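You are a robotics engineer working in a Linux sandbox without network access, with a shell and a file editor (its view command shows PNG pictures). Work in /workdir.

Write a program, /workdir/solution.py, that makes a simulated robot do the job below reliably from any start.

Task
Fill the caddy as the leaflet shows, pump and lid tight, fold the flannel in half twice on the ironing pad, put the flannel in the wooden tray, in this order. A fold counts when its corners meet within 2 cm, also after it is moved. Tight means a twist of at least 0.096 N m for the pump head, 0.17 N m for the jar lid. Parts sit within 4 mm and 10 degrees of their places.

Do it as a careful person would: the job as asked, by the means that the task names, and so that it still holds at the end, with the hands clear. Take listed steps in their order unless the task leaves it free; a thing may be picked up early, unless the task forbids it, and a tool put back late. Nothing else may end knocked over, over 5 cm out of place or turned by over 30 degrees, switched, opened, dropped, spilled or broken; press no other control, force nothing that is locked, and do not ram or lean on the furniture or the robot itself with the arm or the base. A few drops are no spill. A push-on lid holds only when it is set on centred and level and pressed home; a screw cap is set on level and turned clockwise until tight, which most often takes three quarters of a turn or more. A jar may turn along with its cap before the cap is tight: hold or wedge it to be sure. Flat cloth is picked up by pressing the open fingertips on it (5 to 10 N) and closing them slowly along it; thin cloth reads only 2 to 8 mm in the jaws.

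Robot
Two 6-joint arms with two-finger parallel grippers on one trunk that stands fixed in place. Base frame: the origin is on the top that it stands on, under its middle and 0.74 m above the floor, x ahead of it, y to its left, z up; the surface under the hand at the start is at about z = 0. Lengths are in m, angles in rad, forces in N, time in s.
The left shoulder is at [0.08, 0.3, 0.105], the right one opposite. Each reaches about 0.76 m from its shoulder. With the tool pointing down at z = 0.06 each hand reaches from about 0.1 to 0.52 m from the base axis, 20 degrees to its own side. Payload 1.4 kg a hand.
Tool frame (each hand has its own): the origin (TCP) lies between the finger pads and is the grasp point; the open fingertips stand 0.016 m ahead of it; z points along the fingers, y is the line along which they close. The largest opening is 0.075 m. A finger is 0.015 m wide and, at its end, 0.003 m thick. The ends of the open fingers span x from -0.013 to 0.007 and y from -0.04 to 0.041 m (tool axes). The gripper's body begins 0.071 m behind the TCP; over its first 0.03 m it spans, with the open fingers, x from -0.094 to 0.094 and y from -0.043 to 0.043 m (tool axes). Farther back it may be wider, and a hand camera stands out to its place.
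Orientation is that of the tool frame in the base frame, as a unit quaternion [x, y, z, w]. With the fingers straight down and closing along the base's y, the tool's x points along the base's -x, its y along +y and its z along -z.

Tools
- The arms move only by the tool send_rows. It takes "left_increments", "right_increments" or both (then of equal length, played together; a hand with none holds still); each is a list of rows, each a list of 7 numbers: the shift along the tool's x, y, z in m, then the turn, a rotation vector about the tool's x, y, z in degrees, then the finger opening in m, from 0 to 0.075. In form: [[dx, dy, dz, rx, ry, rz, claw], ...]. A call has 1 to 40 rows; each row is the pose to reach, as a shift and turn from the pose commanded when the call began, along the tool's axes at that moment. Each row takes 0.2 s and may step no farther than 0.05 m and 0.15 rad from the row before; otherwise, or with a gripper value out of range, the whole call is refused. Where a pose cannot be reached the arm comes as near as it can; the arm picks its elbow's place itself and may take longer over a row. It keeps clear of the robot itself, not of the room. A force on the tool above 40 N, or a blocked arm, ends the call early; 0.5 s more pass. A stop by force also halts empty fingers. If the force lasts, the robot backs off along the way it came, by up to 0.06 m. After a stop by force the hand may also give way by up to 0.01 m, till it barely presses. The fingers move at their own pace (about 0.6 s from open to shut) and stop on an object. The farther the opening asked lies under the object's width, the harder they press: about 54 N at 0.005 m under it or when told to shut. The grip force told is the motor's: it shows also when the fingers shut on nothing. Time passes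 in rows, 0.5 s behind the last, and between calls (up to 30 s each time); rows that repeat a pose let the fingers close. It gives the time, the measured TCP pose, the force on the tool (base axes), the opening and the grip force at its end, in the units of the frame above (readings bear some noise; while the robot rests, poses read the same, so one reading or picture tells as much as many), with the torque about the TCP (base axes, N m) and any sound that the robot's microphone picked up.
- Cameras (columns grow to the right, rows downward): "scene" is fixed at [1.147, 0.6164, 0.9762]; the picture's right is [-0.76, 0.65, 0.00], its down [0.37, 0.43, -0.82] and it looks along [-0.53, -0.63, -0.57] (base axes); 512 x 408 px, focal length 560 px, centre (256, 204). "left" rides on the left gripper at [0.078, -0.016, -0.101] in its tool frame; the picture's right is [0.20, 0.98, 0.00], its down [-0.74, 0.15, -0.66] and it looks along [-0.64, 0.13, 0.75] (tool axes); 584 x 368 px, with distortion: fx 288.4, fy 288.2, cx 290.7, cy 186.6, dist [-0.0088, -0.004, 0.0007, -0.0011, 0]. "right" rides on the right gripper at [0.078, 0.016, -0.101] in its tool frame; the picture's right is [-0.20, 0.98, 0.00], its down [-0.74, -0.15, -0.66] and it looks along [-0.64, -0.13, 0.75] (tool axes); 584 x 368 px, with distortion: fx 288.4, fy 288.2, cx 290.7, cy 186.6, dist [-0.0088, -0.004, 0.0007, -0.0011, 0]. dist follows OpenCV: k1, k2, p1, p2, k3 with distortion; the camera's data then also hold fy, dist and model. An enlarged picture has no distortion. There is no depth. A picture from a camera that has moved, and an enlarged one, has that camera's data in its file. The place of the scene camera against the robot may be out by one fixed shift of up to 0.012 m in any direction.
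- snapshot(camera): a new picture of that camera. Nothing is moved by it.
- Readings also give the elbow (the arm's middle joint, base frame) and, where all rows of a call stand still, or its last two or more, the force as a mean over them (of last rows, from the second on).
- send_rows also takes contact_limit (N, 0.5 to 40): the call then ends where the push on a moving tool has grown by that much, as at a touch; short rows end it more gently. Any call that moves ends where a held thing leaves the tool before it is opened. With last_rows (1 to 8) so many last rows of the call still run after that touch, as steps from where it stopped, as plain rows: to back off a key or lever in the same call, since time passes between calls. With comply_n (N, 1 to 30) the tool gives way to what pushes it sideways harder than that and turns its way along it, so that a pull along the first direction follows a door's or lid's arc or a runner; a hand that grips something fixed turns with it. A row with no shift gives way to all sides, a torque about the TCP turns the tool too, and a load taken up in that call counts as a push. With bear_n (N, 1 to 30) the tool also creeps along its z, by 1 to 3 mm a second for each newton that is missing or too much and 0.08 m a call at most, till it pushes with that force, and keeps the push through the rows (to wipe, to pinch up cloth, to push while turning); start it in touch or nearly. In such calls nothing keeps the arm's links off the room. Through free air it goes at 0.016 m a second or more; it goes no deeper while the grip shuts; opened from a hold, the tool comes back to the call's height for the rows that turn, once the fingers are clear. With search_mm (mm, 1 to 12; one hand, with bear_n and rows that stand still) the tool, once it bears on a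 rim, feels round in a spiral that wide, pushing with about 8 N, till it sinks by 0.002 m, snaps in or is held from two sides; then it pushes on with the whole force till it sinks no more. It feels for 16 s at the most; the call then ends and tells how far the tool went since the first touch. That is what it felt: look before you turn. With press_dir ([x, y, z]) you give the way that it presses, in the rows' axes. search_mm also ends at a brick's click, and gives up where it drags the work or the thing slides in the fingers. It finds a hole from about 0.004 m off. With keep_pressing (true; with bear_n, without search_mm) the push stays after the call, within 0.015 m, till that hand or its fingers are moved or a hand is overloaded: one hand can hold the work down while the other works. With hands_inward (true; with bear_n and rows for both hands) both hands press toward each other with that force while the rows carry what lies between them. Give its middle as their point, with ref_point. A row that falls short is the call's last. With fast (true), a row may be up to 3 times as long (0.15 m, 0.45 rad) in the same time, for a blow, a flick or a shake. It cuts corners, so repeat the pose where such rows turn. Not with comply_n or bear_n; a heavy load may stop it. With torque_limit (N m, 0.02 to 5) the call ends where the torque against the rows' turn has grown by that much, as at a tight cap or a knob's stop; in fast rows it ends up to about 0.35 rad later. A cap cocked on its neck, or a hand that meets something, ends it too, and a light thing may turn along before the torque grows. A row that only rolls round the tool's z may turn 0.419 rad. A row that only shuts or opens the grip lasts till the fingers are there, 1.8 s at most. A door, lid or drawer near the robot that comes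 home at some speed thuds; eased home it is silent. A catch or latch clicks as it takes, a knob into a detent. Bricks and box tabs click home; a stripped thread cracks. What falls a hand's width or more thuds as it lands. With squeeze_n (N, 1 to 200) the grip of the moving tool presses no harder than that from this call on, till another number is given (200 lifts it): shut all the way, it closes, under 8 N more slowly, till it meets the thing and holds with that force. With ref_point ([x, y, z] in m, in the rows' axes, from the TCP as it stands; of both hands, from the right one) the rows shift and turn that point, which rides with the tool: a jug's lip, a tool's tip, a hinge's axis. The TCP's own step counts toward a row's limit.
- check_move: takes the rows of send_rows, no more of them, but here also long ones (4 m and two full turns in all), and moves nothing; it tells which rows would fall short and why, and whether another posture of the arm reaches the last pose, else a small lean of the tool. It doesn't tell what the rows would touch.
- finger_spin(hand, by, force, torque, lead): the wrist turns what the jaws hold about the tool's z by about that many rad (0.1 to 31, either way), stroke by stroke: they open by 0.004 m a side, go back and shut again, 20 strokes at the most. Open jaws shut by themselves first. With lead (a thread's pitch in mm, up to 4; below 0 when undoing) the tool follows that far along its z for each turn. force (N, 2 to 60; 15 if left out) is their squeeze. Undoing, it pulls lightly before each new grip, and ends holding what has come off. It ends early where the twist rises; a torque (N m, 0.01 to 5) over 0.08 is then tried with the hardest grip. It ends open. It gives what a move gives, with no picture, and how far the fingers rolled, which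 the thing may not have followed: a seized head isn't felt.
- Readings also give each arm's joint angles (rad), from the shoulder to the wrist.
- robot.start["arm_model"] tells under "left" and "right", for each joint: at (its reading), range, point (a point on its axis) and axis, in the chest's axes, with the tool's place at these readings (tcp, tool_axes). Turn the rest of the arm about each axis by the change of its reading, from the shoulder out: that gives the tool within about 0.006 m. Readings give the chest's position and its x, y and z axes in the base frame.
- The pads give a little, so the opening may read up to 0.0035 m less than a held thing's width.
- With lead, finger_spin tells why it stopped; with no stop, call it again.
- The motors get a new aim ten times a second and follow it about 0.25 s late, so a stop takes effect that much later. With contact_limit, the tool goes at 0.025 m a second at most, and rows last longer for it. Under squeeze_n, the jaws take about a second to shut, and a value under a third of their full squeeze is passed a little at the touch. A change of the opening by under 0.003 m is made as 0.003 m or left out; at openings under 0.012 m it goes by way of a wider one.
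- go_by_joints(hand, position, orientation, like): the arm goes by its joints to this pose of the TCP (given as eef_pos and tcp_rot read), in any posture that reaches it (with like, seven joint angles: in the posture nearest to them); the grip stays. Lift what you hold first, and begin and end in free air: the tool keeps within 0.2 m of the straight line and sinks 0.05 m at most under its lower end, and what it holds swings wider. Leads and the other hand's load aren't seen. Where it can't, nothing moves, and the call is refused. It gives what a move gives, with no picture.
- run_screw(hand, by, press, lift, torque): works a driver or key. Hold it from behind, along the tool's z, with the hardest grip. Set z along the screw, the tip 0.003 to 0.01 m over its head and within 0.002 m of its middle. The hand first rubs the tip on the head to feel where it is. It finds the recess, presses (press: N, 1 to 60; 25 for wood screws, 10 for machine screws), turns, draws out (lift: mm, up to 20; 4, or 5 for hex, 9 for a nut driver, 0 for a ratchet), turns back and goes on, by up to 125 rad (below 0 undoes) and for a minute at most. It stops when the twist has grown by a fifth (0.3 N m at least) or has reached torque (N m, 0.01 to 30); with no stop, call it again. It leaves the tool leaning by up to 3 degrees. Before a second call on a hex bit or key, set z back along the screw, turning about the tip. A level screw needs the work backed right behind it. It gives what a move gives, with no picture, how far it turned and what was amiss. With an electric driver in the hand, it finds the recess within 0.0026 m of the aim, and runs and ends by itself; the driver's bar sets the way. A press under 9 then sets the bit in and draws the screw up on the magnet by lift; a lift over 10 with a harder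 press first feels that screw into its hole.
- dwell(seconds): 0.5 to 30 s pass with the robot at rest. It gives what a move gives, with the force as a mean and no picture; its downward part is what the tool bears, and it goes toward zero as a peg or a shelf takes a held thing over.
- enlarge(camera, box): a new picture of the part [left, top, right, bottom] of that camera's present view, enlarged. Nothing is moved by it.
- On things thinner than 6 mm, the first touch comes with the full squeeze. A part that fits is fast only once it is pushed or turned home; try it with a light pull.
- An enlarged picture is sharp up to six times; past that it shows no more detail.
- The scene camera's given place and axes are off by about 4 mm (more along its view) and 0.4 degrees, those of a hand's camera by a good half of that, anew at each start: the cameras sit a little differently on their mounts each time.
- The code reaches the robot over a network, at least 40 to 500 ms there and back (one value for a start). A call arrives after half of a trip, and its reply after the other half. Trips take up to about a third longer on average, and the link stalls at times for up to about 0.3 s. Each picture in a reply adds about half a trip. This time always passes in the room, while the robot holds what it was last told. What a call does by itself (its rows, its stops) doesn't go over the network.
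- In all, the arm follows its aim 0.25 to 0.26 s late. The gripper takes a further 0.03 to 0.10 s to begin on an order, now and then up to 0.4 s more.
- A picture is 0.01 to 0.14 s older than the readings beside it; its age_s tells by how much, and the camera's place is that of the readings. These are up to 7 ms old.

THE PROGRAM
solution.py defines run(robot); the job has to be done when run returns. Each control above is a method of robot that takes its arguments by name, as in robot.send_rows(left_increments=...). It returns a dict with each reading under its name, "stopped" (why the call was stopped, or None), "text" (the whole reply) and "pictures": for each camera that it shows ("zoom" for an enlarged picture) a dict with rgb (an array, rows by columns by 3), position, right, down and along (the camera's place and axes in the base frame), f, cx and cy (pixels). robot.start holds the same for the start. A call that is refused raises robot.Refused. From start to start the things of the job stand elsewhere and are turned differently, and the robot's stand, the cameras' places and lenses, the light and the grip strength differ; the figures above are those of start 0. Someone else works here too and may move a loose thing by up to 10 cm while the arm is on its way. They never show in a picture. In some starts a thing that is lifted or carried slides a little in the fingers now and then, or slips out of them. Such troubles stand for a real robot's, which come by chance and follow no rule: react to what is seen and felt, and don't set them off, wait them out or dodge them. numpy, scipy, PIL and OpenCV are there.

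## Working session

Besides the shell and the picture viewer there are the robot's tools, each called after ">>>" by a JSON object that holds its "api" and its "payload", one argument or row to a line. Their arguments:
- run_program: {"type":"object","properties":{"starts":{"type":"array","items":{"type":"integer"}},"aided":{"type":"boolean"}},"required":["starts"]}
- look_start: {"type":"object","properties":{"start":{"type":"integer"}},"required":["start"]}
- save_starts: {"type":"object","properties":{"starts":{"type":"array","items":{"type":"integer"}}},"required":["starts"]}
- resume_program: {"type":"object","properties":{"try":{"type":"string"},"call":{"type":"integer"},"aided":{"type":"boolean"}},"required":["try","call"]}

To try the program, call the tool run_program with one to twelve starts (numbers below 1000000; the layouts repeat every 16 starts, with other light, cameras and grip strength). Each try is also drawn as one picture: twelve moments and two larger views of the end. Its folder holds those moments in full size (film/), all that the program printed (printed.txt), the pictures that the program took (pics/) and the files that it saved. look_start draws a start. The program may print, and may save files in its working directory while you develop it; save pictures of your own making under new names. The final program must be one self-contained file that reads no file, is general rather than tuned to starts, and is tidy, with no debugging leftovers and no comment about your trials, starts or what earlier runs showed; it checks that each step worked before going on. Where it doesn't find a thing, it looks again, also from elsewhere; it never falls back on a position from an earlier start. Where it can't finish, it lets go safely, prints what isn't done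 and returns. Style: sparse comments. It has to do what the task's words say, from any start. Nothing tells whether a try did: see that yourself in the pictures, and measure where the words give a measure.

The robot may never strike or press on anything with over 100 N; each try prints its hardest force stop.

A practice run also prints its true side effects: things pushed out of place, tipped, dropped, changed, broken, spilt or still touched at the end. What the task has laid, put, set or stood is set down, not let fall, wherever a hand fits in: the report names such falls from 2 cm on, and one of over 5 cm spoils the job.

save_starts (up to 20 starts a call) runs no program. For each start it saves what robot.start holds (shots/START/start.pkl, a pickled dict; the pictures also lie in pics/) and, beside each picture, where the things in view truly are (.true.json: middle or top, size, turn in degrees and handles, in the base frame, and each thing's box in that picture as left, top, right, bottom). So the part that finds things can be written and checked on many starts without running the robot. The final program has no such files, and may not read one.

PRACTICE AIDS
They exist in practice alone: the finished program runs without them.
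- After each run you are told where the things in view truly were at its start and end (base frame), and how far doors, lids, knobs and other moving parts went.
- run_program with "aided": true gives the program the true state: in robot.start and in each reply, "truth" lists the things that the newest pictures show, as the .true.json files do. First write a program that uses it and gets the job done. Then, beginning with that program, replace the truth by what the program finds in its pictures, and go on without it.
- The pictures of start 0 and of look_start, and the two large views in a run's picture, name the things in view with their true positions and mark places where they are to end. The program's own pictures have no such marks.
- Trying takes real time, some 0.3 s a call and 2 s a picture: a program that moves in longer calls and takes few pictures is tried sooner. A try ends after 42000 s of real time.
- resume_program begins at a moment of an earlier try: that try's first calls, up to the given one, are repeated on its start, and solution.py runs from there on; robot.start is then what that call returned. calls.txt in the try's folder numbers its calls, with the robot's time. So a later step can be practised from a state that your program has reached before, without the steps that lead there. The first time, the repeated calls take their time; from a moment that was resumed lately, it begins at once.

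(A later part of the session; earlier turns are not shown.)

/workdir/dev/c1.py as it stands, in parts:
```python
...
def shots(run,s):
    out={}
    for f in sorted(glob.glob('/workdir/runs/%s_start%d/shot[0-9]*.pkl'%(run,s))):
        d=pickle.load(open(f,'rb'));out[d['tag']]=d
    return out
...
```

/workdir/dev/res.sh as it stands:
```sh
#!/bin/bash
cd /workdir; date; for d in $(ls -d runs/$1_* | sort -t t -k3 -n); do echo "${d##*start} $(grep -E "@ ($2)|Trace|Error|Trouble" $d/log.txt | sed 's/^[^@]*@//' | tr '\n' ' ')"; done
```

```bash
cd /workdir; grep -nE "^SHAPES|^ +'(bottle|pump|holder|tealight|rest|dish|jar|lid|shade|soap)'" -A2 src/p2_shapes.py | cut -c1-200 | head -50; sed -n '/def bear/,/def stroke/p' src/p5_arm.py | head -60
```

```text
153:SHAPES = {
154-    'caddy': Shape(
155-        [rect(48, -138, 66, 18), rect(48, -138, 138, 0.3), line((-48, 66, 13), (-48, 138, 13)),
--
161:    'bottle': Shape(
162-        [wall(25, 3, 69), ring(23, 2, radius=2), ring(9, 69, radius=16), wall(11.5, 86, 97),
163-         ring(11.5, 86), ring(11.5, 98), ring(8, 98)],
--
166:    'jar': Shape(
167-        [wall(25, 3, 31), ring(23, 2, radius=2), ring(25, 32), wall(23.3, 33, 41), ring(23.3, 42), ring(20.5, 42)],
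168-        [cylinder(25, 0, 32, radius=1), cylinder(23.3, 10, 42)], [cylinder(20.5, 40, 50)], (230, 225, 210)),
169:    'lid': Shape(
170-        [wall(26, 1, 13), ring(26, 0), ring(24.5, 12.5, radius=1.5), ring(25.2, 14)],
171-        [cylinder(26, 0, 14, radius=1)], [cylinder(23.6, -5, 11)], (58, 56, 55)),
172:    'holder': Shape(
173-        [wall(25, 3, 26), ring(23, 2, radius=2), ring(25, 27), ring(22.3, 33), ring(20, 33), ring(20, 26)],
174-        [cylinder(25, 0, 27, radius=1), cylinder(22.3, 10, 33)], [cylinder(20, 26, 50)], (178, 104, 74)),
175:    'tealight': Shape(
176-        [wall(19, 1, 15), ring(19, 0), ring(18.5, 15.2)], [cylinder(19, 0, 15.2)], [], (205, 79, 70), ring(11, 15)),
177:    'shade': Shape(
178-        [wall(25.5, 1, 54), ring(25.5, 0), ring(25.5, 55), ring(23.3, 55)],
179-        [cylinder(25.5, 0, 55)], [cylinder(23.3, -5, 60)], (145, 117, 78), np.vstack([ring(23, 12), ring(23, 40)])),
180:    'dish': Shape(
181-        [rect(27.5, -39.5, 39.5, 16), rect(27.5, -39.5, 39.5, 0), posts(27.5, 39.5, 1, 15),
182-         rect(23.5, -35.5, 35.5, 16), rect(23.5, -35.5, 35.5, 10.5)],
--
184:    'rest': Shape(
185-        [rect(22.5, y, y + 8, 16) for y in SLATS] + [posts(22.5, 34.5, 1, 15)]
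186-        + [line((x, -34.5, 0), (x, 34.5, 0)) for x in (-22.5, 22.5)],
--
188:    'soap': Shape(
189-        [rect(15, -26.5, 26.5, 6, 6), rect(15, -26.5, 26.5, 15, 6), posts(15, 26.5, 6, 15, 6)],
190-        [box(21, -32.5, 32.5, 0, 21, 6)], [], (248, 235, 160), period=180),
--
194:    'pump': Shape(
195-        [wall(15.3, 1, 15), ring(15.3, 0), ring(14.6, 17), wall(3.8, 18, 30), wall(9, 30, 39), ring(9, 40),
196-         ring(9, 30), wall(2.5, -47, -1), line((10, 0, 35.5), (28, 0, 35.5), 3.2, 1)],
    def bear(self, path, point, forces, lag=0):
        return self.drive(self.pressing(path, point, forces) + lag, True)

    def jaws(self, claw, squeeze=None):
        self.claw, self.gripping = float(min(claw, OPEN)), squeeze is not None
        self.send([[0] * 6 + [self.claw]] * 2, **({'squeeze_n': squeeze} if squeeze else {}))


def straight(A, B):
    return A @ small(np.outer(np.linspace(0, 1, 200), between(A, B)))


def lengths(poses, step, angle):
    """From pose to pose, how many rows of that size it takes."""
    moves = between(poses[:-1], poses[1:])
    return np.maximum(norm(moves[:, :3], axis=1) / step, norm(moves[:, 3:], axis=1) / angle)


def paced(poses, step=0.035, angle=0.115):
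    """Rows out of a dense run of poses, easing in and out."""
    gone = np.r_[0, np.cumsum(lengths(poses, step, angle))]
    n = int(gone[-1]) + 1 + (gone[-1] > 0.3) + (gone[-1] > 1)
    pace = np.minimum(np.minimum(np.arange(1, n + 1), np.arange(n, 0, -1)) / 2, 1)
    index = np.searchsorted(gone, gone[-1] * np.cumsum(pace)[:-1] / pace.sum())
    return poses[np.r_[index, -1]]


def tips(T):
    return carry(T, END[None])[..., 0, :]


def posed(T, tip):
    return shift(tip - tips(T)) @ T


def leaned(T, toward, degrees):
    return posed(turn(np.cross(toward, Z), degrees * DEG) @ T, tips(T))


def through(poses):
    """A dense path on which the fingertips go straight from pose to pose."""
    shares = np.linspace(0, 1, 31)[1:, None]
    return np.vstack([posed(A @ small(shares * between(A, B)), tips(A) + shares * (tips(B) - tips(A)))
                      for A, B in zip(poses, poses[1:])])


def move(ways, step=12 * MM, trust=0.3):
    """Moves the hands together, each through as many poses of its own; tells whether they got there."""
    joints = {arm: np.vstack([arm.q, arm.joints(arm.within_reach(through([arm.pose, *way])))[0]]) for arm, way in ways.items()}
    gone = np.r_[0, np.cumsum(np.max([lengths(arm.tool(q), step, 0.085) for arm, q in joints.items()], 0))]
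    marks = np.linspace(0, gone[-1], int(gone[-1]) + 2)[1:]
    for arm in ways:
        arm.trust(trust)
    return all(play({arm: np.transpose([np.interp(marks[i:i + 40], gone, angle) for angle in q.T]) for arm, q in joints.items()})
               for i in range(0, len(marks), 40))


def play(aims):
    rows = {arm: arm.rows(aims[arm]) for arm in aims}
    reply = order(next(iter(rows)).robot, rows)
```

```bash
cd /workdir; awk '/> install dish/,/> install tealight/' runs/044_start124/log.txt | sed -E 's/look#([0-9]+) cpu [0-9.]+ (.*)ERR.*(dish\[[^]]*\]).*(caddy\[[^]]*\])(.*)/look#\1 \2 ERR \3 \4/' | sed -E 's/(lea|lid|blo|fla|pad|bot|jar|sha|soa|res|tra|fin|hol|tea|pum)[0-9]+ //g' | cut -c1-220 | head -32; awk '/> install jar/,/> install lid/' runs/044_start131/log.txt | grep -v miss | sed -E 's/look#([0-9]+) cpu [0-9.]+ (.*)ERR.*(jar\[[^]]*\]).*(caddy\[[^]]*\])(.*)/look#\1 \2 ERR \3 \4/' | sed -E 's/(lea|lid|blo|fla|pad|bot|dis|sha|soa|res|tra|fin|hol|tea|pum)[0-9]+ //g' | cut -c1-220 | head -20
```

```text
[400 628] > install dish
[400 628] > plan dish
[400 628] < plan Grip(m9.7 pitch38 yaw-78 side0 way[0. 0. 1.]) [ 0.3468 -0.6152  0.    ] cpu 1.7
[400 628] > grasp dish
[401 635]    send_rows 14 {} r p[ 448.8 -742.    77. ] F[ 1.9 -2.8  1.9] M[ 0.1  -0.02  0.04] w67.0 g0  
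[403 635] look#91  dis9 || cad9 dis7  ERR dish[ 7 -2  0] caddy[ 5 -1  0]
[404 638]    send_rows 6 {} r p[ 451.1 -742.2   36.2] F[ 3.3 -1.4  0.6] M[ 0.03  0.06 -0.05] w67.0 g0  
[404 638]    stroke0 miss [ 0.5  1.  -3. ]
[406 638] look#92  dis7 || dis5  ERR dish[ 7 -2  0] caddy[ 5 -1  0]
[407 640]    send_rows 6 {} r p[ 448.6 -745.    27.1] F[ 5.4 -5.3  0.9] M[ 0.02  0.04 -0.05] w67.0 g0  
[407 640]    stroke miss [-0.1 -0.1 -0.5]
[408 642]    send_rows 2 {'squeeze_n': 35} r p[ 448.7 -744.7   27.1] F[0.3 0.4 0.4] M[-0.05  0.02 -0.03] w54.5 g30  
[408 642] @ GR [-0.1 -0.1 -0.5] -0.5
[408 642] < grasp True cpu 1.1
[409 643]    send_rows 4 {} r p[ 446.1 -741.8   34.3] F[-1.2  1.4 -1.9] M[ 0.   -0.03 -0.02] w54.5 g30  
[409 643] > bring
[410 646]    send_rows 14 {} r p[ 449.4 -638.9  171.1] F[-2.5  0.7 -2.3] M[ 0.   -0.02  0.06] w7.0 g0 stopped in row 8 (right hand): the held thing left the tool; the commanded pose is now the measured one heard: thud, t
[410 646] @ !! the dish slipped out of the hand
[411 648]    send_rows 2 {} r p[ 449.2 -639.5  170.7] F[ 0.8 -0.7  0.3] M[ 0.   -0.02  0.  ] w63.1 g0  
[412 650]    send_rows 5 {} r p[ 449.  -638.9  221.6] F[-4.   1.6 -1.7] M[-0.06 -0.02 -0.02] w63.1 g0  
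[413 651]    send_rows 2 {} r p[ 449.3 -638.9  221.3] F[-2.1  0.  -1.4] M[0.01 0.   0.  ] w75.0 g0  
[415 651] look#93  cad10 || cad8 dis4  ERR dish[-715 -224  746] caddy[ 5 -1  0]
[416 655]    send_rows 16 {} r p[ 258.4 -325.1  177.8] F[-2.3  1.3 -2.3] M[-0.05 -0.06 -0.06] w75.0 g0  
[418 655] look#94 cpu 0.4  cad10 || cad9 ERR bottle[6 0 0] jar[5 0 0] holder[ 6 -1 -1] tealight[ 6 -2  0] shade[ 6 -1 -1] rest[ 6 -1  0] soap[ 8 -2  0] lid[ 5 -1  0] caddy[ 5 -1  0] block[ 5 -2  0]
[419 655] look#95 cpu 0.6  cad10 || cad9 || cad9 ERR bottle[6 0 0] jar[5 0 0] holder[ 6 -1 -1] tealight[ 6 -2  0] shade[ 6 -1 -1] rest[ 6 -1  0] soap[ 8 -2  0] lid[ 5 -1  0] caddy[ 5 -1  0] block[ 5 -2  0]
[420 661]    send_rows 12 {} r p[ 239.8 -549.2  187.3] F[-0.2  2.  -1.4] M[-0.01  0.   -0.02] w75.0 g0  
[422 661] look#96 cpu 0.4  cad10 || cad8 ERR bottle[6 0 0] jar[5 0 0] holder[ 6 -1 -1] tealight[ 6 -2  0] shade[ 6 -1 -1] rest[ 6 -1  0] soap[ 8 -2  0] lid[ 5 -1  0] caddy[ 5 -1  0] block[ 5 -2  0]
[423 661] look#97  cad10 dis6 || cad9 dis0 || cad9 dis4  ERR dish[-315 -432  740] caddy[ 5 -1  0]
[425 661] look#98  cad9 dis0 || cad10 dis4  ERR dish[-315 -432  740] caddy[ 5 -1  0]
[425 661] > plan dish
[425 661] @ !! there is no room to handle the dish
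[427 661] look#99  cad8 dis0 || cad10 dis4  ERR dish[-315 -432  740] caddy[ 5 -1  0]
[201 329] > install jar
[201 329] > plan jar
[201 329] < plan Grip(m12.3 pitch0 yaw44 side0 way[0. 0. 1.]) None cpu 0.4
[201 329] > grasp jar
[202 334]    send_rows 15 {} r p[ 329.8 -542.2   76.7] F[ 3.9 -2.3  1.3] M[ 0.06  0.01 -0.03] w61.8 g0  
[204 334] look#47  cad10 jar6 || cad10 jar8  ERR jar[-2  3  0] caddy[-4  3  0]
[205 337]    send_rows 6 {} r p[ 326.8 -540.5   47.5] F[-1.   1.   0.3] M[ 0.03  0.07 -0.02] w61.8 g0  
[207 337] look#48  cad9 jar5 || cad8 jar7  ERR jar[-2  3  0] caddy[-4  3  0]
[208 340]    send_rows 6 {} r p[ 325.3 -539.7   32.2] F[ 0.7 -1.   0.3] M[0.02 0.01 0.  ] w61.8 g0  
[209 341]    send_rows 2 {'squeeze_n': 40} r p[ 325.7 -539.6   31.7] F[ 0.3 -0.4  1.1] M[0.05 0.01 0.  ] w49.0 g37  
[209 341] @ GR [-0.1  0.6 -0.7] -1.2
[209 341] < grasp True cpu 0.7
[210 342]    send_rows 2 {} r p[ 324.7 -538.8   40. ] F[ 0.1 -1.1 -1.7] M[-0.06 -0.03 -0.03] w49.0 g36  
[210 342] > bring
[211 345]    send_rows 14 {} r p[ 330.  -542.   103.6] F[-1.5  0.6 -0.5] M[ 0.01 -0.01  0.  ] w0.0 g42 stopped in row 4 (right hand): the held thing left the tool; the commanded pose is now the measured one stopped in ro
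[211 345] @ !! the jar slipped out of the hand
[212 346]    send_rows 2 {} r p[ 329.8 -542.1  103.6] F[-0.4  0.2 -0.2] M[-0.02  0.    0.03] w58.2 g0  
[213 348]    send_rows 5 {} r p[ 329.8 -540.8  151.5] F[-1.6 -0.2 -1.4] M[-0.02 -0.05  0.01] w58.2 g0  
[214 349]    send_rows 2 {} r p[ 329.6 -541.1  152.6] F[-0.8  0.  -1. ] M[-0.01 -0.06  0.03] w75.0 g0  
[216 349] look#49  cad8 || cad9 jar3  ERR jar[-102 -106    6] caddy[-4  3  0]
```

```bash
cd /workdir; sed -n '/^class Arm/,/def bear/p' src/p5_arm.py; sed -n '/^def play/,$p' src/p5_arm.py; sed -n '1,/^class Arm/p' src/p5_arm.py | grep -E '^[A-Z_]+ ?[=,]|^def |^class '
```

```text
class Arm:
    """Kinematics with the learnt errors of the readings, and moves given as true tool poses."""

    AXES = (Z, Y, Y, Y, X, Z)
    STIFFNESS = np.array([80, 80, 80, 10, 10, 10])

    def __init__(self, robot, name, world):
        self.robot, self.name, self.world, self.lens = robot, name, world, name + ' lens'
        self.claw, self.gripping, self.held, self.q = OPEN, False, None, None
        self.measure(robot.start['arm_model'][name], np.array(robot.start['chest position']))
        side = 1 if name == 'right' else -1
        self.body = [np.array(piece) * MM for piece in hand_pieces(side)]
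        self.body_skin = np.vstack([skin(piece, 14) for piece in hand_pieces(side)])
        world.arms[name] = self
        world.set(name + ' base', turn(Y, -1.2 * DEG), spread((8, 6, 5), (0.4, 0.3, 0.4)))
        world.set(name + ' offsets', np.zeros(6), np.diag((np.array([0.8, 0.8, 1.8, 2.5, 2.5, 2.8]) * DEG) ** 2))
        world.set(name + ' sag', np.array([0, 0.07, 0, 0.5, 0.08, 0]) * DEG,
                  np.diag((np.array([0.01, 0.03, 0.1, 0.2, 0.15, 0.01]) * DEG) ** 2))
        world.set(name + ' play', np.eye(4), spread(0.6, 0.12))
        self.take(robot.start)
        self.command = self.reading
        self.mount = inv(self.reading) @ lens_pose(robot.start['pictures'][name])
        world.set(self.lens, self.mount, LENS_DOUBT, name)

    def measure(self, model, chest):
        used = [0, 1, 3, 4, 5, 6]
        point, axis = np.array(model['point'])[used] + chest, np.array(model['axis'])[used]
        tool = frame(Rotation.from_matrix(np.array(model['tool_axes']).T), np.array(model['tcp']) + chest)
        self.foot = np.r_[point[0, :2], point[1, 2]]
        self.lengths = (norm(point[1] - self.foot), norm(point[2] - point[1]), norm(point[3] - point[2]),
                        norm(np.cross(point[4] - point[3], axis[4])))
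        self.wrist = carry(inv(tool), point[4:5] + axis[4] * ((point[3] - point[4]) @ axis[4]))[0] * [1, 0, 1]
        q = self.solve(tool)
        sign = np.sign([F[:3, :3] @ a @ b for F, a, b in zip(self.frames(q), self.AXES, axis)])
        reach = np.array(model['range'])[used] - np.array(model['at'])[used, None]
        self.limits = np.sort(q[:, None] + sign[:, None] * reach)
        self.limits[2, 0] = 0.12

    def frames(self, q):
        out, upper, fore, link = self.lengths
        steps = self.foot, out * X, upper * Z, fore * Z, link * Z, 0 * Z
        T, frames = np.eye(4), []
        for step, axis, angle in zip(steps, self.AXES, np.moveaxis(q, -1, 0)):
            T = T @ shift(step) @ turn(axis, angle)
            frames.append(T)
        return frames + [T @ shift(-self.wrist)]

    def solve(self, T):
        out, upper, fore, link = self.lengths
        W = place_of(T @ shift(self.wrist)) - self.foot
        bearing = np.arctan2(W[..., 1], W[..., 0])
        R = turn(Z, -bearing) @ T
        lean = np.arctan2(R[..., 0, 2], R[..., 2, 2]) % (2 * np.pi)
        r = np.hypot(W[..., 0], W[..., 1]) - out - link * np.sin(lean)
        h = W[..., 2] - link * np.cos(lean)
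        elbow = np.arccos(np.clip((r * r + h * h - upper ** 2 - fore ** 2) / (2 * upper * fore), -1, 1))
        shoulder = np.arctan2(r, h) - np.arctan2(fore * np.sin(elbow), upper + fore * np.cos(elbow))
        return np.stack([bearing, shoulder, elbow, lean - shoulder - elbow, -np.arcsin(np.clip(R[..., 1, 2], -1, 1)),
                         np.arctan2(R[..., 1, 0], R[..., 1, 1])], -1)

    @staticmethod
    def load(q):
        """Rough torque of the arm's weight at each joint."""
        a, b, c = np.moveaxis(np.cumsum(q[..., 1:4], -1), -1, 0)
        wrist = np.sin(c) * (1.1 + 0.55 * np.cos(q[..., 4]))
        elbow = wrist + 5.1 * np.sin(b)
        return np.stack([0 * a, elbow + 8.3 * np.sin(a), elbow, wrist, -0.55 * np.cos(c) * np.sin(q[..., 4]), 0 * a], -1)

    def bend(self, q):
        return self.world.value[self.name + ' offsets'] + self.world.value[self.name + ' sag'] * self.load(q)

    def true_frames(self, q):
        return [self.world.value[self.name + ' base'] @ F for F in self.frames(q + self.bend(q))]

    def locate(self):
        value, slot = self.world.value, self.world.slot
        frames = self.true_frames(self.q)
        T = frames[-1] @ value[self.name + ' play']
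        screws = np.array([adjoint(F)[:, 3:] @ axis for F, axis in zip(frames, self.AXES)]).T
        J = np.zeros((6, len(self.world.cov)))
        for part, block in (('base', adjoint(value[self.name + ' base'])), ('offsets', screws),
                            ('sag', screws * self.load(self.q)), ('play', adjoint(T))):
            J[:, slot[self.name + ' ' + part]] = block
        return T, J

    @property
    def pose(self):
        return self.locate()[0]

    @property
    def tip(self):
        return tips(self.pose)

    @property
    def halted(self):
        return self.reply['stopped'] or 'out of reach' in self.reply['text'] and 'out of reach'

    def tool(self, q):
        return self.true_frames(q)[-1] @ self.world.value[self.name + ' play']

    def joints(self, T):
        """The joint readings that put the tool truly at T, and how far they keep from their limits."""
        value = self.world.value
        true = self.solve(inv(value[self.name + ' base']) @ T @ inv(value[self.name + ' play']))
        q = true - self.bend(true - self.bend(true))
        room = np.minimum(q - self.limits[:, 0], self.limits[:, 1] - q).min(-1)
        return q, np.minimum(room, true[..., 2] - self.limits[2, 0])

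    @staticmethod
    def fingers(T, width):
        return [T @ np.diag([1, side, 1, 1]) @ shift(width / 2 * Y) for side in (1, -1)]

    def pieces(self, own=False):
        T = self.pose
        pieces = [carry(F, np.array(piece) * MM) for F in self.fingers(T, self.width) for piece in FINGER]
        if own:
            return pieces + [carry(T, self.body[0])]
        frames = self.true_frames(self.q)
        return pieces + [carry(T, piece) for piece in self.body] + [carry(frames[j], piece * MM) for j, piece in LINKS]

    def take(self, reply):
        self.reply = reply
        self.width = reply[self.name + '_gripper_width']
        self.read(frame(Rotation.from_quat(reply[self.name + '_tcp_rot']), reply[self.name + '_eef_pos']))

    def read(self, reading):
        self.reading, q = reading, self.solve(reading)
        if self.q is not None:
            moved = np.minimum(abs(q - self.q).max() / 0.3, 1)
            self.world.loosen(self.name + ' play', moved * spread(0.5, 0.1))
        self.q = q

    def clearance(self, T, width, allow=None, load=None):
        """For each tool pose, the gap between the arm and all things; below zero where it can't reach."""
        poses = T.reshape(-1, 4, 4)
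        q, room = self.joints(poses)
        gap, able = np.minimum(room, 0) - FAR, np.flatnonzero(room > 0.02)
        hand = [carry(F, FINGER_SKIN) for F in self.fingers(np.eye(4), width)] + [self.body_skin]
        slack = [FINGER_SLACK, FINGER_SLACK, np.full(len(self.body_skin), 4 * MM)]
        if load is not None:
            hand, slack = hand + [load], slack + [np.zeros(len(load))]
        slack = np.concatenate(slack + [np.full(len(points), 8 * MM) for _, points in LINK_SKINS])
        for first in range(0, len(able), 300):
            some = able[first:first + 300]
            frames = self.true_frames(q[some])
            P = [carry(poses[some], np.vstack(hand))] + [carry(frames[j], points) for j, points in LINK_SKINS]
            gap[some] = (self.world.distance(np.concatenate(P, 1), allow or {}, self) - slack).min(1)
        return gap.reshape(T.shape[:-2])

    def sweep(self, a, b, shares):
        return self.tool(a + np.outer(shares, b - a))

    def within_reach(self, path):
        """The path with the hand swung out about its fingertips as far as the joints need it."""
        def swung(angles):
            axes = unit(np.cross(tips(path) - self.foot, Z)) * angles[..., None]
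            return posed(small(np.concatenate([0 * axes, axes], -1)) @ path, tips(path))

        angles = np.arange(0, 52, 2)[:, None] * DEG + np.zeros(len(path))
        need = angles[(np.minimum(self.joints(swung(angles))[1], 0.2) - 0.02 * angles).argmax(0), 0]
        gone = np.r_[0, np.cumsum(norm(np.diff(tips(path), axis=0), axis=1))]
        return swung((need - 4 * abs(gone[:, None] - gone)).max(1))

    def route(self, goal):
        """A clear way to the goal: the shortest through a random road map, checked edge by edge."""
        load = carry(self.world.value[self.held], SHAPES[self.held].skin) if self.held else None
        width = self.width if self.gripping else max(self.width, self.claw)
        ends = np.array([self.pose, goal])
        marks = np.array([[0, 0, 0.016], [0.09, 0, -0.11], [-0.09, 0, -0.08]])
        least = np.clip(self.clearance(ends, width, load=load), -FAR, MARGIN) - MM

        def lacks(T):
            away = norm(carry(T, marks)[:, None] - carry(ends, marks), axis=-1).max(-1)
            need = np.minimum((least + 0.15 * away).min(1), MARGIN)
            free = self.clearance(T, width, load=load)
            return (np.where(free > -FAR, free, np.where(away.min(1) < 0.02, FAR, -1)) < need)

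        def steps(a, b):
            T = carry(self.sweep(a, b, np.linspace(0, 1, 9)), marks)
            return int(norm(np.diff(T, axis=0), axis=-1).max(1).sum() / (12 * MM)) + 2

        nodes, verdicts = np.array([self.q, self.joints(goal)[0]]), {}
        for count in (0, 60, 200, 500):
            share = RANDOM.uniform(-0.3, 1.3, (count, 1)).clip(0, 1)
            q = RANDOM.uniform(0.2, 1, (count, 1)) * RANDOM.normal(0, (0.2, 0.15, 0.2, 0.25, 0.15, 0.5), (count, 6))
            q[:, 1] -= RANDOM.uniform(0.1, 0.5, count)
            if not count:
                share, q = np.repeat([[0], [0.5], [1]], 4, 0), np.outer(np.tile([0.1, 0.2, 0.3, 0.42], 3), -np.eye(6)[1])
            q = np.clip(q + nodes[0] + share * (nodes[1] - nodes[0]), self.limits[:, 0] + 0.1, self.limits[:, 1] - 0.1)
            T = self.true_frames(q)[-1]
            level = tilt_of(T @ self.world.value[self.held]) < 30 * DEG if self.held else True
            nodes = np.vstack([nodes, q[level & ~lacks(T)]])
            cost = norm((nodes[:, None] - nodes) * [2, 2, 1.5, 1, 1, 0.7], axis=-1)
            cost = (cost + 0.15 * cost ** 2 + 0.25) * (1 - np.eye(len(nodes)))
            for (a, b), clear in verdicts.items():
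                cost[a, b] = cost[b, a] = cost[a, b] * clear
            for _ in range(60):
                length, before = dijkstra(cost, indices=1, return_predecessors=True)
                if np.isinf(length[0]):
                    break
                way = [0]
                while way[-1] != 1:
                    way.append(before[way[-1]])
                for a, b in zip(way, way[1:]):
                    if (a, b) not in verdicts:
                        shares = np.linspace(0, 1, steps(nodes[a], nodes[b]) + 1)[1:-1]
                        verdicts[a, b] = not lacks(self.sweep(nodes[a], nodes[b], shares)).any()
                    if not verdicts[a, b]:
                        cost[a, b] = cost[b, a] = 0
                        break
                else:
                    return np.vstack([paced(self.sweep(nodes[a], nodes[b], np.linspace(0, 1, 300)))
                                      for a, b in zip(way, way[1:])])
        raise Trouble('the %s hand finds no clear way' % self.name)

    @property
    def lag(self):
        """How far friction holds the joints back from their aims."""
        return np.clip(self.solve(self.command) - self.q, -DEG, DEG)

    def trust(self, share):
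        """Rows count from the last command, which is not told; takes it to lie that much nearer to the reading."""
        self.command = self.command @ small(share * between(self.command, self.reading))

    def rows(self, aims):
        steps = between(self.command, self.frames(aims)[-1])
        return np.c_[steps[:, :3], steps[:, 3:] / DEG, np.full(len(steps), self.claw)].tolist()

    def moved(self, rows, reply, loaded=False):
        self.take(reply)
        self.command = self.command @ small(np.array(rows[-1][:6]) * ([1] * 3 + [DEG] * 3))
        lag = between(self.command, self.reading)
        if self.halted or not loaded and (norm(lag[:3]) > 7 * MM or norm(lag[3:]) > 2 * DEG):
            self.command = self.reading
        if self.held and (self.width < 0.02 or 'left the tool' in (reply['stopped'] or '')):
            raise Slip('the %s slipped out of the hand' % self.held)

    def send(self, rows, loaded=False, **options):
        self.moved(rows, order(self.robot, {self: rows}, **options), loaded)
        if 'bear_n' in options:
            self.command = self.reading
        return not self.halted

    def drive(self, aims, loaded=False):
        """Sends joint aims as rows, with more between them where a step is too long; tells whether all of them ran."""
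        aims = np.vstack([self.solve(self.command), aims])
        counts = lengths(self.frames(aims)[-1], 0.045, 0.135).astype(int) + 1
        aims = np.vstack([np.linspace(a, b, count + 1)[1:] for a, b, count in zip(aims, aims[1:], counts)])
        return all(self.send(self.rows(aims[i:i + 40]), loaded) for i in range(0, len(aims), 40))

    def follow(self, path, trust=0.3):
        self.trust(trust)
        return self.drive(self.joints(path)[0])

    def go(self, goal):
        for _ in range(3):
            if self.follow(self.route(goal)) or self.miss(goal) < 6 * MM:
                return
            if 'force' in self.halted:
                break
        raise Trouble('the %s hand was stopped on its way: %s' % (self.name, self.halted))

    def glide(self, goal, step=0.03, trust=0.3):
        return self.follow(paced(straight(self.pose, goal), step), trust)

    def settle(self, goal, point=TIP, within=0.5 * MM, tries=6):
        """Creeps up on a pose against the joints' friction, till a point of the tool is there."""
        for _ in range(tries):
            if self.miss(goal, point) < within and norm(between(self.pose, goal)[3:]) < DEG:
                return
            self.glide(goal, trust=0.8)

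    def stroke(self, goal, way=Z):
        """Plans a short stroke down a way to a pose, in which every joint slides and so lags by the same each time."""
        top = shift(16 * MM * way) @ goal
        tops = posed(small(RANDOM.uniform(-3, 3, (200, 6)) * np.repeat((0, DEG), 3)) @ top, tips(top))
        q, (backs, room) = self.joints(goal)[0], self.joints(tops)
        merit = ((backs - q) * np.sign(self.joints(top)[0] - q)).min(1) + np.minimum(room - 0.03, 0)
        beyond = np.outer((0.6, 1, 1, 0.6, 0.25, 0), backs[merit.argmax()] - q)
        self.drive(q + beyond, True)
        return lambda goal: self.drive(self.joints(goal)[0] + beyond + self.lag, True)

    def miss(self, goal, point=TIP):
        return norm((carry(goal, point[None]) - carry(self.pose, point[None])) * [1, 1, 0.5])

    def levers(self, q, point):
        """How a point of the tool shifts and turns with each joint."""
        frames = np.stack(self.true_frames(q)[:6], -3)
        axes = (frames[..., :3, :3] @ np.array(self.AXES)[..., None])[..., 0]
        return np.concatenate([np.cross(axes, point - place_of(frames)), axes], -1)

    def pressing(self, path, point, forces):
        """The joint aims that follow the path and press on a point with these forces, each soft joint beyond its place."""
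        q = self.joints(path)[0]
        beyond = (self.levers(q, point)[..., :3] * forces[:, None]).sum(-1) / self.STIFFNESS
        return q + beyond / np.maximum(abs(beyond).max(1, keepdims=True) / 0.34, 1)

    def bear(self, path, point, forces, lag=0):
def play(aims):
    rows = {arm: arm.rows(aims[arm]) for arm in aims}
    reply = order(next(iter(rows)).robot, rows)
    for arm in rows:
        arm.moved(rows[arm], reply)
    return not arm.halted


def order(robot, rows, **options):
    try:
        return robot.send_rows(**{arm.name + '_increments': rows[arm] for arm in rows}, **options)
    except robot.Refused as error:
        for arm in rows:
            arm.command = arm.reading
        raise Trouble('a move was refused: %s' % error) from None
FINGER_SKIN = np.vstack([skin(piece, step) for piece, step in zip(FINGER, (4, 8, 16))])
FINGER_SLACK = np.interp(FINGER_SKIN[:, 2], (-0.06, 0), (3 * MM, 0))
LINK_SKINS = [(joint, skin(piece, 28)) for joint, piece in LINKS[2:]]
TIP = np.array([-1, 0, 11]) * MM
END = np.array([-1, 0, 16]) * MM
OPEN = 0.075
MARGIN = 10 * MM
LENS_DOUBT = spread((2, 2, 3.5), 0.25)
class Arm:
```

```bash
cd /workdir; cat dev/xe.py | head -70; dev/res.sh 043 'V|F1|SEC|PU|SH|TO_|SQU|!!' | cut -c1-1100
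```

```text
SHOTS=[]
def I(x): return str((np.array(x)*1000).round().astype(int).tolist()).replace(' ','')
def variant():
    if not STATE['truth']: return -1
    C=np.array([[324,-249],[297,-300],[319,-263],[293,-262],[310,-254],[309,-246],[305,-259],[294,-261],[331,-259],[312,-304],[322,-287],[331,-239],[309,-305],[327,-246],[329,-242],[299,-311]])
    return int(norm(C-np.array(STATE['truth']['flannel']['centre'][:2])*1000,axis=1).argmin())
def keep(rgb,tag):
    im=cv2.resize(rgb[:,:,::-1],(358,286),interpolation=cv2.INTER_AREA);cv2.putText(im,tag,(3,14),0,0.5,(0,0,255),1);SHOTS.append(im)
    cv2.imwrite('shots.jpg',sheet(SHOTS,4))
def tcorners(): return np.array(STATE['truth']['flannel']['own_corners']) if 'flannel' in STATE['truth'] else np.zeros((4,3))
def cshot(F,tag,view=None):
    view=view or F.eyes.around(F.world['pad'],.17,.1);keep(view.rgb,tag);c=tcorners();B=np.array(F.axes);log('#',tag,I(c))
    pickle.dump(dict(state=state_of(F.eyes),picture=view.picture,corners=c,tag=tag),open('shot%03d.pkl'%STATE['calls'],'wb'))
    if tag=='first_fold': log('@ F1',I([B@(c[3]-c[0]),B@(c[2]-c[1])]))
    if tag in('second_fold','to_tray','square'): log('@',tag[:3].upper(),I([B@(c[i]-c.mean(0))*[1,-1] for i in(2,1,0,3)]),'**%.0f**'%(1000*norm(c[:,None,:2]-c[:,:2],axis=-1).max()))
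_outline=Flannel.outline
def outline(self,*names):
    _z=self.eyes.zoom;got=[];self.eyes.zoom=lambda p:got.append(_z(p)) or got[0]
    try: return _outline(self,*names)
    finally:
        del self.eyes.zoom
        if len(names)==1: cshot(self,STATE.pop('stage','held'),got[0]);ckpt(self.eyes)
Flannel.outline=outline
def staged(n):
    f=getattr(Flannel,n)
    def g(self,*a):
        log('>',n,*[I(x) for x in a[1:]]);f(self,*a);STATE['stage']=n
    setattr(Flannel,n,g)
for n in('first_fold','second_fold','to_tray','square'): staged(n)
_pinch=Flannel.pinch
def pinch(self,arm,T,*a):
    _pinch(self,arm,T,*a);log('@ nip',arm.name[0],I(np.array(self.axes)@(arm.tip-tips(T))),'w%.1f'%(arm.width*1000))
Flannel.pinch=pinch
_corner=Outline.corner
def corner(self,guess,inward,*a):
    r=_corner(self,guess,inward,*a);log('corner',I(r),'from guess',I(np.array(inward)@(r-guess)));return r
Outline.corner=corner
_letgo=Flannel.let_go
def let_go(self,arms,*a):
    if STATE.get('more'): cshot(self,'laid')
    _letgo(arms,*a)
Flannel.let_go=let_go
_ti0=Trouble.__init__
def ti0(s,m): log('@ !!',m);_ti0(s,m)
Trouble.__init__=ti0
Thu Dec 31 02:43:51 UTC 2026
108  V A 30 -40  F1 [[8,-20],[-29,0]]  SEC [[-8,2],[19,-3],[-8,-1],[-3,2]] **27**  PU [-4,0,-2,-3] z [25,32,31,46] 27  SH l53 w8.0 [-1,-16,40]  TO_ [[13,-19],[10,8],[-12,0],[-11,10]] **38**  PU [4,-5,4,-5] z [24,37,35,58] 23  SH l51 w6.4 [0,-16,39]  !! the left hand gets no hold of the flannel  PU [8,18,24,15] z [13,32,23,46] 29  SH l51 w8.0 [-1,-18,40]  TO_ [[-3,-2],[14,-1],[-7,-3],[-4,6]] **21**  SQU [[-10,2],[13,-2],[-3,-5],[0,5]] **23** 
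109  V B 50 -40  F1 [[13,-19],[-7,-3]]  SEC [[-5,0],[3,-5],[-5,1],[8,3]] **13**  PU [0,5,0,-3] z [25,40,39,53] 13  SH l51 w8.1 [-1,-12,41]  TO_ [[1,-1],[3,-7],[-8,2],[3,6]] **14**  PU [-4,5,-4,-8] z [25,35,37,48] 13  SH l53 w6.0 [-1,-13,43]  !! the left hand gets no hold of the flannel  PU [2,15,4,1] z [25,32,38,47] 14  SH l51 w8.3 [-2,-12,41]  TO_ [[-1,4],[0,-9],[-5,1],[6,5]] **15**  SQU [[-3,4],[0,-4],[-4,-3],[7,2]] **12** 
110  V C 30 -20  F1 [[4,-14],[-13,1]]  SEC [[-4,-1],[5,-2],[2,-4],[-2,7]] **12**  PU [-12,-8,-7,-16] z [25,34,40,43] 11  SH l49 w4.2 [1,-11,41]  !! the left hand gets no hold of the flannel  PU [-7,-1,2,-9] z [25,31,37,42] 12  SH l49 w7.7 [-1,-12,42]  !! the left hand gets no hold of the flannel  PU [4,4,9,26] z [25,11,9,46] 23  SH l49 w17.0 [-3,-13,32]  TO_ [[-4,3],[4,-4],[2,-5],[-2,6]] **12**  SQU [[-5,4],[3,-1],[2,-4],[1,2]] **10** 
111  V A 50 -20  F1 [[6,-13],[-7,-3]]  SEC [[-2,2],[3,-2],[-4,-5],[3,4]] **12**  PU [-14,-11,-7,-16] z [25,36,42,50] 11  SH l51 w3.1 [0,-17,41]  !! the left hand gets no hold of the flannel  PU [-2,4,8,-4] z [25,32,38,47] 14  SH l51 w8.1 [-1,-17,41]  TO_ [[3,0],[1,-4],[-5,-6],[0,10]] **17**  SQU [[1,0],[2,-1],[-5,-2],[2,3]] **8** 
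112  V B 30 -40  F1 [[1,-12],[-7,3]]  SEC [[-4,-1],[0,0],[2,-6],[2,7]] **13**  PU [5,5,10,-2] z [25,40,47,49] 12  SH l41 w8.8 [-1,-16,42]  TO_ [[1,-4],[0,-3],[1,-4],[-2,12]] **16**  PU [10,13,17,-1] z [24,34,44,46] 18  SH l41 w9.1 [-2,-17,44]  TO_ [[1,0],[0,-5],[1,-6],[-2,12]] **19**  SQU [[0,-2],[-1,-4],[1,-4],[-1,9]] **14** 
113  V C 50 -40  F1 [[10,-15],[-8,3]]  SEC [[-1,2],[3,-2],[-7,-4],[5,4]] **14**  PU [-4,0,3,-5] z [25,33,38,53] 13  SH l51 w8.1 [0,-13,40]  TO_ [[1,6],[2,1],[-7,-6],[4,-1]] **14**  PU [-32,-17,-2,-2] z [27,25,25,40] 30  SH l51 w3.6 [0,-15,44]  !! the left hand gets no hold of the flannel  PU [-30,-10,-1,3] z [26,25,25,43] 33  SH l51 w4.8 [-1,-13,44]  !! the left hand gets no hold of the flannel  PU [-26,-3,7,22] z [28,24,6,25] 48  SH l49 w15.9 [-1,-12,38]  TO_ [[1,31],[10,4],[-11,-11],[0,-23]] **54**  SQU [[1,31],[10,4],[-11,-11],[0,-23]] **54** 
114  V A 30 -20  F1 [[10,-14],[-4,2]]  SEC [[-3,-2],[0,-3],[-5,0],[7,5]] **13**  PU [9,11,8,3] z [25,35,40,51] 13  SH l37 w9.2 [-1,-23,37]  TO_ [[-3,3],[2,-6],[-6,-2],[6,5]] **13**  PU [-13,-2,-7,-12] z [25,35,37,47] 13  SH l41 w5.5 [0,-25,41]  !! the left hand gets no hold of the flannel  PU [-8,1,-4,-7] z [25,36,39,45] 12  SH l41 w6.2 [1,-23,39]  !! the left hand gets no hold of the flannel  PU [-4,6,2,0] z [25,34,38,45] 13  SH l41 w7.7 [0,-23,39]  !! the left hand gets no hold of the flannel  PU [-4,7,7,4] z [23,14,16,23] 14  SH l45 w42.5 [-1,-19,28]  TO_ [[-4,17],[2,-3],[-4,-9],[7,-5]] **26**  !! the left hand gets no hold of the flannel [222 357] Traceback (most recent call last):     raise Trouble(reason) <run_path>.Trouble: the left hand gets no hold of the flannel 
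115  V B 50 -20  F1 [[3,-9],[-7,6]]  SEC [[-1,-2],[4,0],[0,-4],[-2,7]] **11**  PU [14,13,17,6] z [24,37,45,48] 11  SH l49 w9.4 [-2,-13,43]  TO_ [[0,1],[2,-3],[1,-5],[-2,7]] **11**  PU [11,15,17,6] z [23,35,41,45] 11  SH l49 w9.4 [-3,-15,43]  TO_ [[0,0],[1,-1],[-1,-4],[0,4]] **8**  SQU [[-1,1],[1,1],[-1,1],[1,-3]] **4** 
116  V C 30 -40  F1 [[7,-12],[-2,-2]]  SEC [[1,-1],[1,-1],[-2,-7],[1,8]] **15**  PU [13,14,20,5] z [24,37,44,52] 15  SH l51 w9.4 [0,-14,43]  TO_ [[0,1],[0,-3],[-1,-8],[1,11]] **19**  PU [9,13,19,0] z [25,34,40,50] 19  SH l53 w8.8 [-1,-12,42]  TO_ [[0,0],[-1,-5],[0,-7],[1,13]] **20**  SQU [[-1,-3],[-1,-3],[2,-2],[1,8]] **11** 
117  V A 50 -40  F1 [[3,-18],[-13,-3]]  SEC [[-6,4],[4,-2],[2,-4],[1,3]] **12**  PU [-6,1,4,-2] z [25,36,43,51] 13  SH l51 w7.9 [-3,-17,41]  !! the left hand gets no hold of the flannel  PU [-4,3,9,24] z [25,10,9,45] 28  SH l51 w15.0 [-3,-19,36]  TO_ [[1,30],[2,-4],[1,-14],[-5,-11]] **44**  SQU [[0,30],[2,-4],[1,-14],[-4,-11]] **44** 
118  V B 30 -20  F1 [[4,-13],[-4,4]]  SEC [[-1,-2],[2,0],[-1,-5],[0,6]] **11**  PU [14,13,18,7] z [24,36,43,49] 11  SH l45 w9.3 [-1,-15,42]  TO_ [[0,-1],[1,-3],[1,-7],[-2,12]] **19**  PU [5,7,11,-7] z [25,33,39,49] 18  SH l45 w8.4 [-2,-15,41]  TO_ [[0,0],[1,-4],[3,-7],[-4,11]] **19**  SQU [[1,-2],[2,-3],[4,-3],[-7,8]] **15** 
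119  V C 50 -20  F1 [[4,-12],[-11,5]]  SEC [[-3,-7],[5,-4],[0,1],[-3,10]] **17**  PU [11,9,5,-5] z [24,39,42,48] 17  SH l45 w9.0 [-1,-15,41]  TO_ [[3,-16],[2,-2],[-2,2],[-3,16]] **33**  PU [15,21,5,-9] z [20,34,40,45] 34  SH l47 w8.6 [-1,-16,43]  TO_ [[-6,-5],[2,-15],[3,2],[0,18]] **33**  SQU [[-9,-4],[8,-7],[3,-1],[-1,13]] **21** 
```

```bash
cd /workdir; python - <<'E'
import cv2,numpy as np
rows=[]
for s in (110,111,113,115):
    im=cv2.imread('runs/043_start%d/shots.jpg'%s);print(im.shape);rows.append(im[:286])
cv2.imwrite('/tmp/a.jpg',np.vstack(rows))
E
for s in 110 111 115; do echo == $s; awk '/@ SEC/{f=1} f; /@ SH/{if(f)exit}' runs/043_start$s/log.txt | sed -E 's/ERR.*(pad\[[^]]*\]).*/\1/' | cut -c1-150; done
```

```text
(1144, 1432, 3)
(858, 1432, 3)
(1430, 1432, 3)
(858, 1432, 3)
== 110
[79 147] @ SEC [[-4,-1],[5,-2],[2,-4],[-2,7]] **12**
[79 147] CKPT 79 
[80 155]    send_rows 11 {} r p[ 296.1 -284.4   84.3] F[-0.5 -0.6  0.8] M[-0.01  0.04  0.04] w75.0 g0  
[82 155] look#16 cpu 0.1  pad10 fin10 || cad10 pad10 tra10 lea10 res10 sha9 ERR bottle[-9 -3  0] jar[-8 -2  0] holder[-8 -2 -1] tealight[-9 -4  0] sha
[83 160]    send_rows 18 {} l p[259.3 -95.5 109.5] F[ 1.  -0.7  1.6] M[0.07 0.01 0.05] w75.0 g0  
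[85 160] look#17 cpu 1.6  pad9 tra9 lid9 dis7 res9 hol6 tea8 jar6 sha2 fin10 || cad10 pad10 tra10 lea10 res10 sha9 ERR bottle[-9 -3  0] jar[-8 -2  0] 
[86 165]    send_rows 7 {} l p[254.4 -93.9  70.4] F[-1.  -0.1  1.2] M[0.07 0.03 0.03] w75.0 g0  
[87 166]    send_rows 1 {} l p[254.1 -95.7  65.8] F[-0.4 -0.4  0.4] M[ 0.05  0.01 -0.01] w75.0 g0  
[88 167]    send_rows 1 {} l p[255.5 -94.3  65.2] F[-4.2  3.7  0.1] M[-0.04 -0.1   0.04] w75.0 g0  
[89 170]    send_rows 7 {} r p[ 299.5 -284.7   44.9] F[-0.6 -0.1  0.2] M[-0.01  0.05  0.02] w75.0 g0  
[90 171]    send_rows 1 {} r p[ 296.9 -282.6   42.9] F[-2.5  0.6 -0.7] M[-0.06 -0.03  0.01] w75.0 g0  
[91 172]    send_rows 1 {} r p[ 298.1 -284.4   42.1] F[-2.   2.2 -1.1] M[-0.05 -0.02 -0.04] w75.0 g0  
[92 176]    send_rows 15 {} r p[ 297.6 -196.3   43.5] F[ 1.8 -0.7 -0.2] M[-0.03  0.01  0.06] w75.0 g0  
[94 176] @ PU [-12,-8,-7,-16] z [25,34,40,43] 11
[95 179]    send_rows 8 {} r p[ 297.6 -240.3  102.7] F[-0.3  0.2 -1.5] M[-0.04 -0.01  0.  ] w75.0 g0  
[96 183]    send_rows 9 {'squeeze_n': 40} l p[255.5 -87.2  67.2] F[-0.4 -0.1 -0.4] M[-0.06 -0.02 -0.02] w10.1 g0  
[97 185]    send_rows 2 {'squeeze_n': 40} l p[256.1 -87.   67.5] F[ 0.7 -0.4  0. ] M[ 0.07 -0.04 -0.01] w4.2 g35  
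[98 185] @ SH l49 w4.2 [1,-11,41]
== 111
[77 132] @ SEC [[-2,2],[3,-2],[-4,-5],[3,4]] **12**
[77 132] CKPT 77 
[78 137]    send_rows 11 {} r p[ 291.  -354.4   81.7] F[-0.8  0.8  1.2] M[-0.02  0.02  0.05] w75.0 g0  
[80 137] look#16 cpu 0.2  cad9 pad10 res8 fin10 || cad10 pad10 tra9 res10 jar8 blo9 sha8 pum8 ERR bottle[-7  1  0] jar[-5  2  0] holder[-5  1 -1] teal
[81 143]    send_rows 19 {} l p[ 258.  -156.1  100.5] F[-2.4  4.2 -0.1] M[ 0.01 -0.07 -0.01] w74.8 g0  
[83 143] look#17 cpu 0.2  pad9 tra10 dis5 hol4 tea1 soa4 sha5 fin10 || cad10 pad10 tra10 res10 jar7 blo9 sha8 pum8 ERR bottle[-7  2  0] jar[-5  2  0] 
[84 146]    send_rows 7 {} l p[ 257.8 -159.9   64.5] F[1.1 0.  0.1] M[ 0.03 -0.02 -0.01] w74.8 g0  
[85 147]    send_rows 1 {} l p[ 257.1 -158.7   57.9] F[-4.1  4.3 -0.1] M[ 0.02 -0.01  0.07] w74.8 g0  
[86 149]    send_rows 7 {} r p[ 293.9 -356.7   44.5] F[0.2 0.3 0.7] M[0.03 0.02 0.03] w75.0 g0  
[87 150]    send_rows 1 {} r p[ 292.  -355.3   40.2] F[-1.7  1.3  0. ] M[-0.01 -0.07 -0.04] w75.0 g0  
[88 151]    send_rows 1 {} r p[ 291.3 -356.3   39.2] F[-0.2  0.8  0.1] M[ 0.03  0.01 -0.02] w75.0 g0  
[89 154]    send_rows 12 {} r p[ 292.3 -288.1   40. ] F[-0.1 -1.   1.4] M[-0.02  0.01  0.01] w75.0 g0  
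[91 154] @ PU [-14,-11,-7,-16] z [25,36,42,50] 11
[92 158]    send_rows 8 {} r p[ 291.5 -329.2  101.2] F[-1.6  1.2 -2.5] M[ 0.02 -0.05  0.01] w75.0 g0  
[93 159]    send_rows 1 {} l p[ 256.7 -158.    58. ] F[-1.   0.6 -2.4] M[-0.03 -0.06  0.05] w74.8 g0  
[94 162]    send_rows 2 {'squeeze_n': 40} l p[ 256.3 -158.6   59.5] F[-0.2  0.5 -0.2] M[0.07 0.03 0.03] w3.1 g38  
[95 162] @ SH l51 w3.1 [0,-17,41]
== 115
[77 115] @ SEC [[-1,-2],[4,0],[0,-4],[-2,7]] **11**
[77 115] CKPT 77 
[78 118]    send_rows 11 {} r p[ 291.7 -306.8   83.4] F[ 0.3 -0.7  0.3] M[0.02 0.06 0.03] w74.9 g0  
[80 118] look#16 cpu 0.2  cad4 pad10 res6 fin10 || cad10 pad9 tra9 lea10 res10 tea7 jar7 blo9 sha7 pum8 ERR jar[2 3 0] holder[ 2  2 -1] rest[2 2 0] ca
[81 123]    send_rows 18 {} l p[ 267.3 -101.8   89.7] F[-2.  2.  0.] M[ 0.02 -0.02  0.01] w75.0 g0  
[83 123] look#17 cpu 0.3  pad10 tra2 lid7 dis8 res5 hol7 tea6 jar5 soa6 blo6 sha8 pum5 fin10 || cad10 pad9 tra10 lea10 res10 tea8 jar7 blo9 sha7 pum8 
[84 125]    send_rows 7 {} l p[ 270.5 -106.7   49.1] F[-2.5  2.2 -0.1] M[ 0.03 -0.05  0.1 ] w75.0 g0  
[85 126]    send_rows 1 {} l p[ 269.6 -107.4   49.3] F[ 0.3 -0.8  1.1] M[0.01 0.   0.01] w75.0 g0  
[86 127]    send_rows 1 {} l p[ 268.9 -107.9   49.1] F[ 1.6 -1.1  0.6] M[ 0.13 -0.06  0.06] w74.9 g0  
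[87 129]    send_rows 7 {} r p[ 294.3 -308.9   45.7] F[ 0.8 -0.3  0.9] M[ 0.02  0.03 -0.02] w74.9 g0  
[88 130]    send_rows 1 {} r p[ 293.  -308.6   43.5] F[-3.1  1.4 -0.3] M[-0.03 -0.04  0.01] w74.9 g0  
[89 133]    send_rows 15 {} r p[ 294.1 -224.    41.3] F[ 1.2 -1.3  0.1] M[0.03 0.05 0.01] w74.9 g0  
[91 133] @ PU [14,13,17,6] z [24,37,45,48] 11
[92 135]    send_rows 8 {} r p[ 293.9 -266.2  103.2] F[-0.3  0.5 -0.4] M[-0.05  0.02 -0.01] w74.9 g0  
[93 144]    send_rows 9 {'squeeze_n': 40} l p[ 266.9 -100.6   47.6] F[-1.1  0.4 -0.5] M[-0.02  0.    0.02] w12.5 g7  
[94 145]    send_rows 2 {'squeeze_n': 40} l p[ 267.7 -100.5   50. ] F[-1.8  0.  -3.2] M[ 0.03  0.03 -0.05] w9.4 g36  
[95 145] @ SH l49 w9.4 [-2,-13,43]
```

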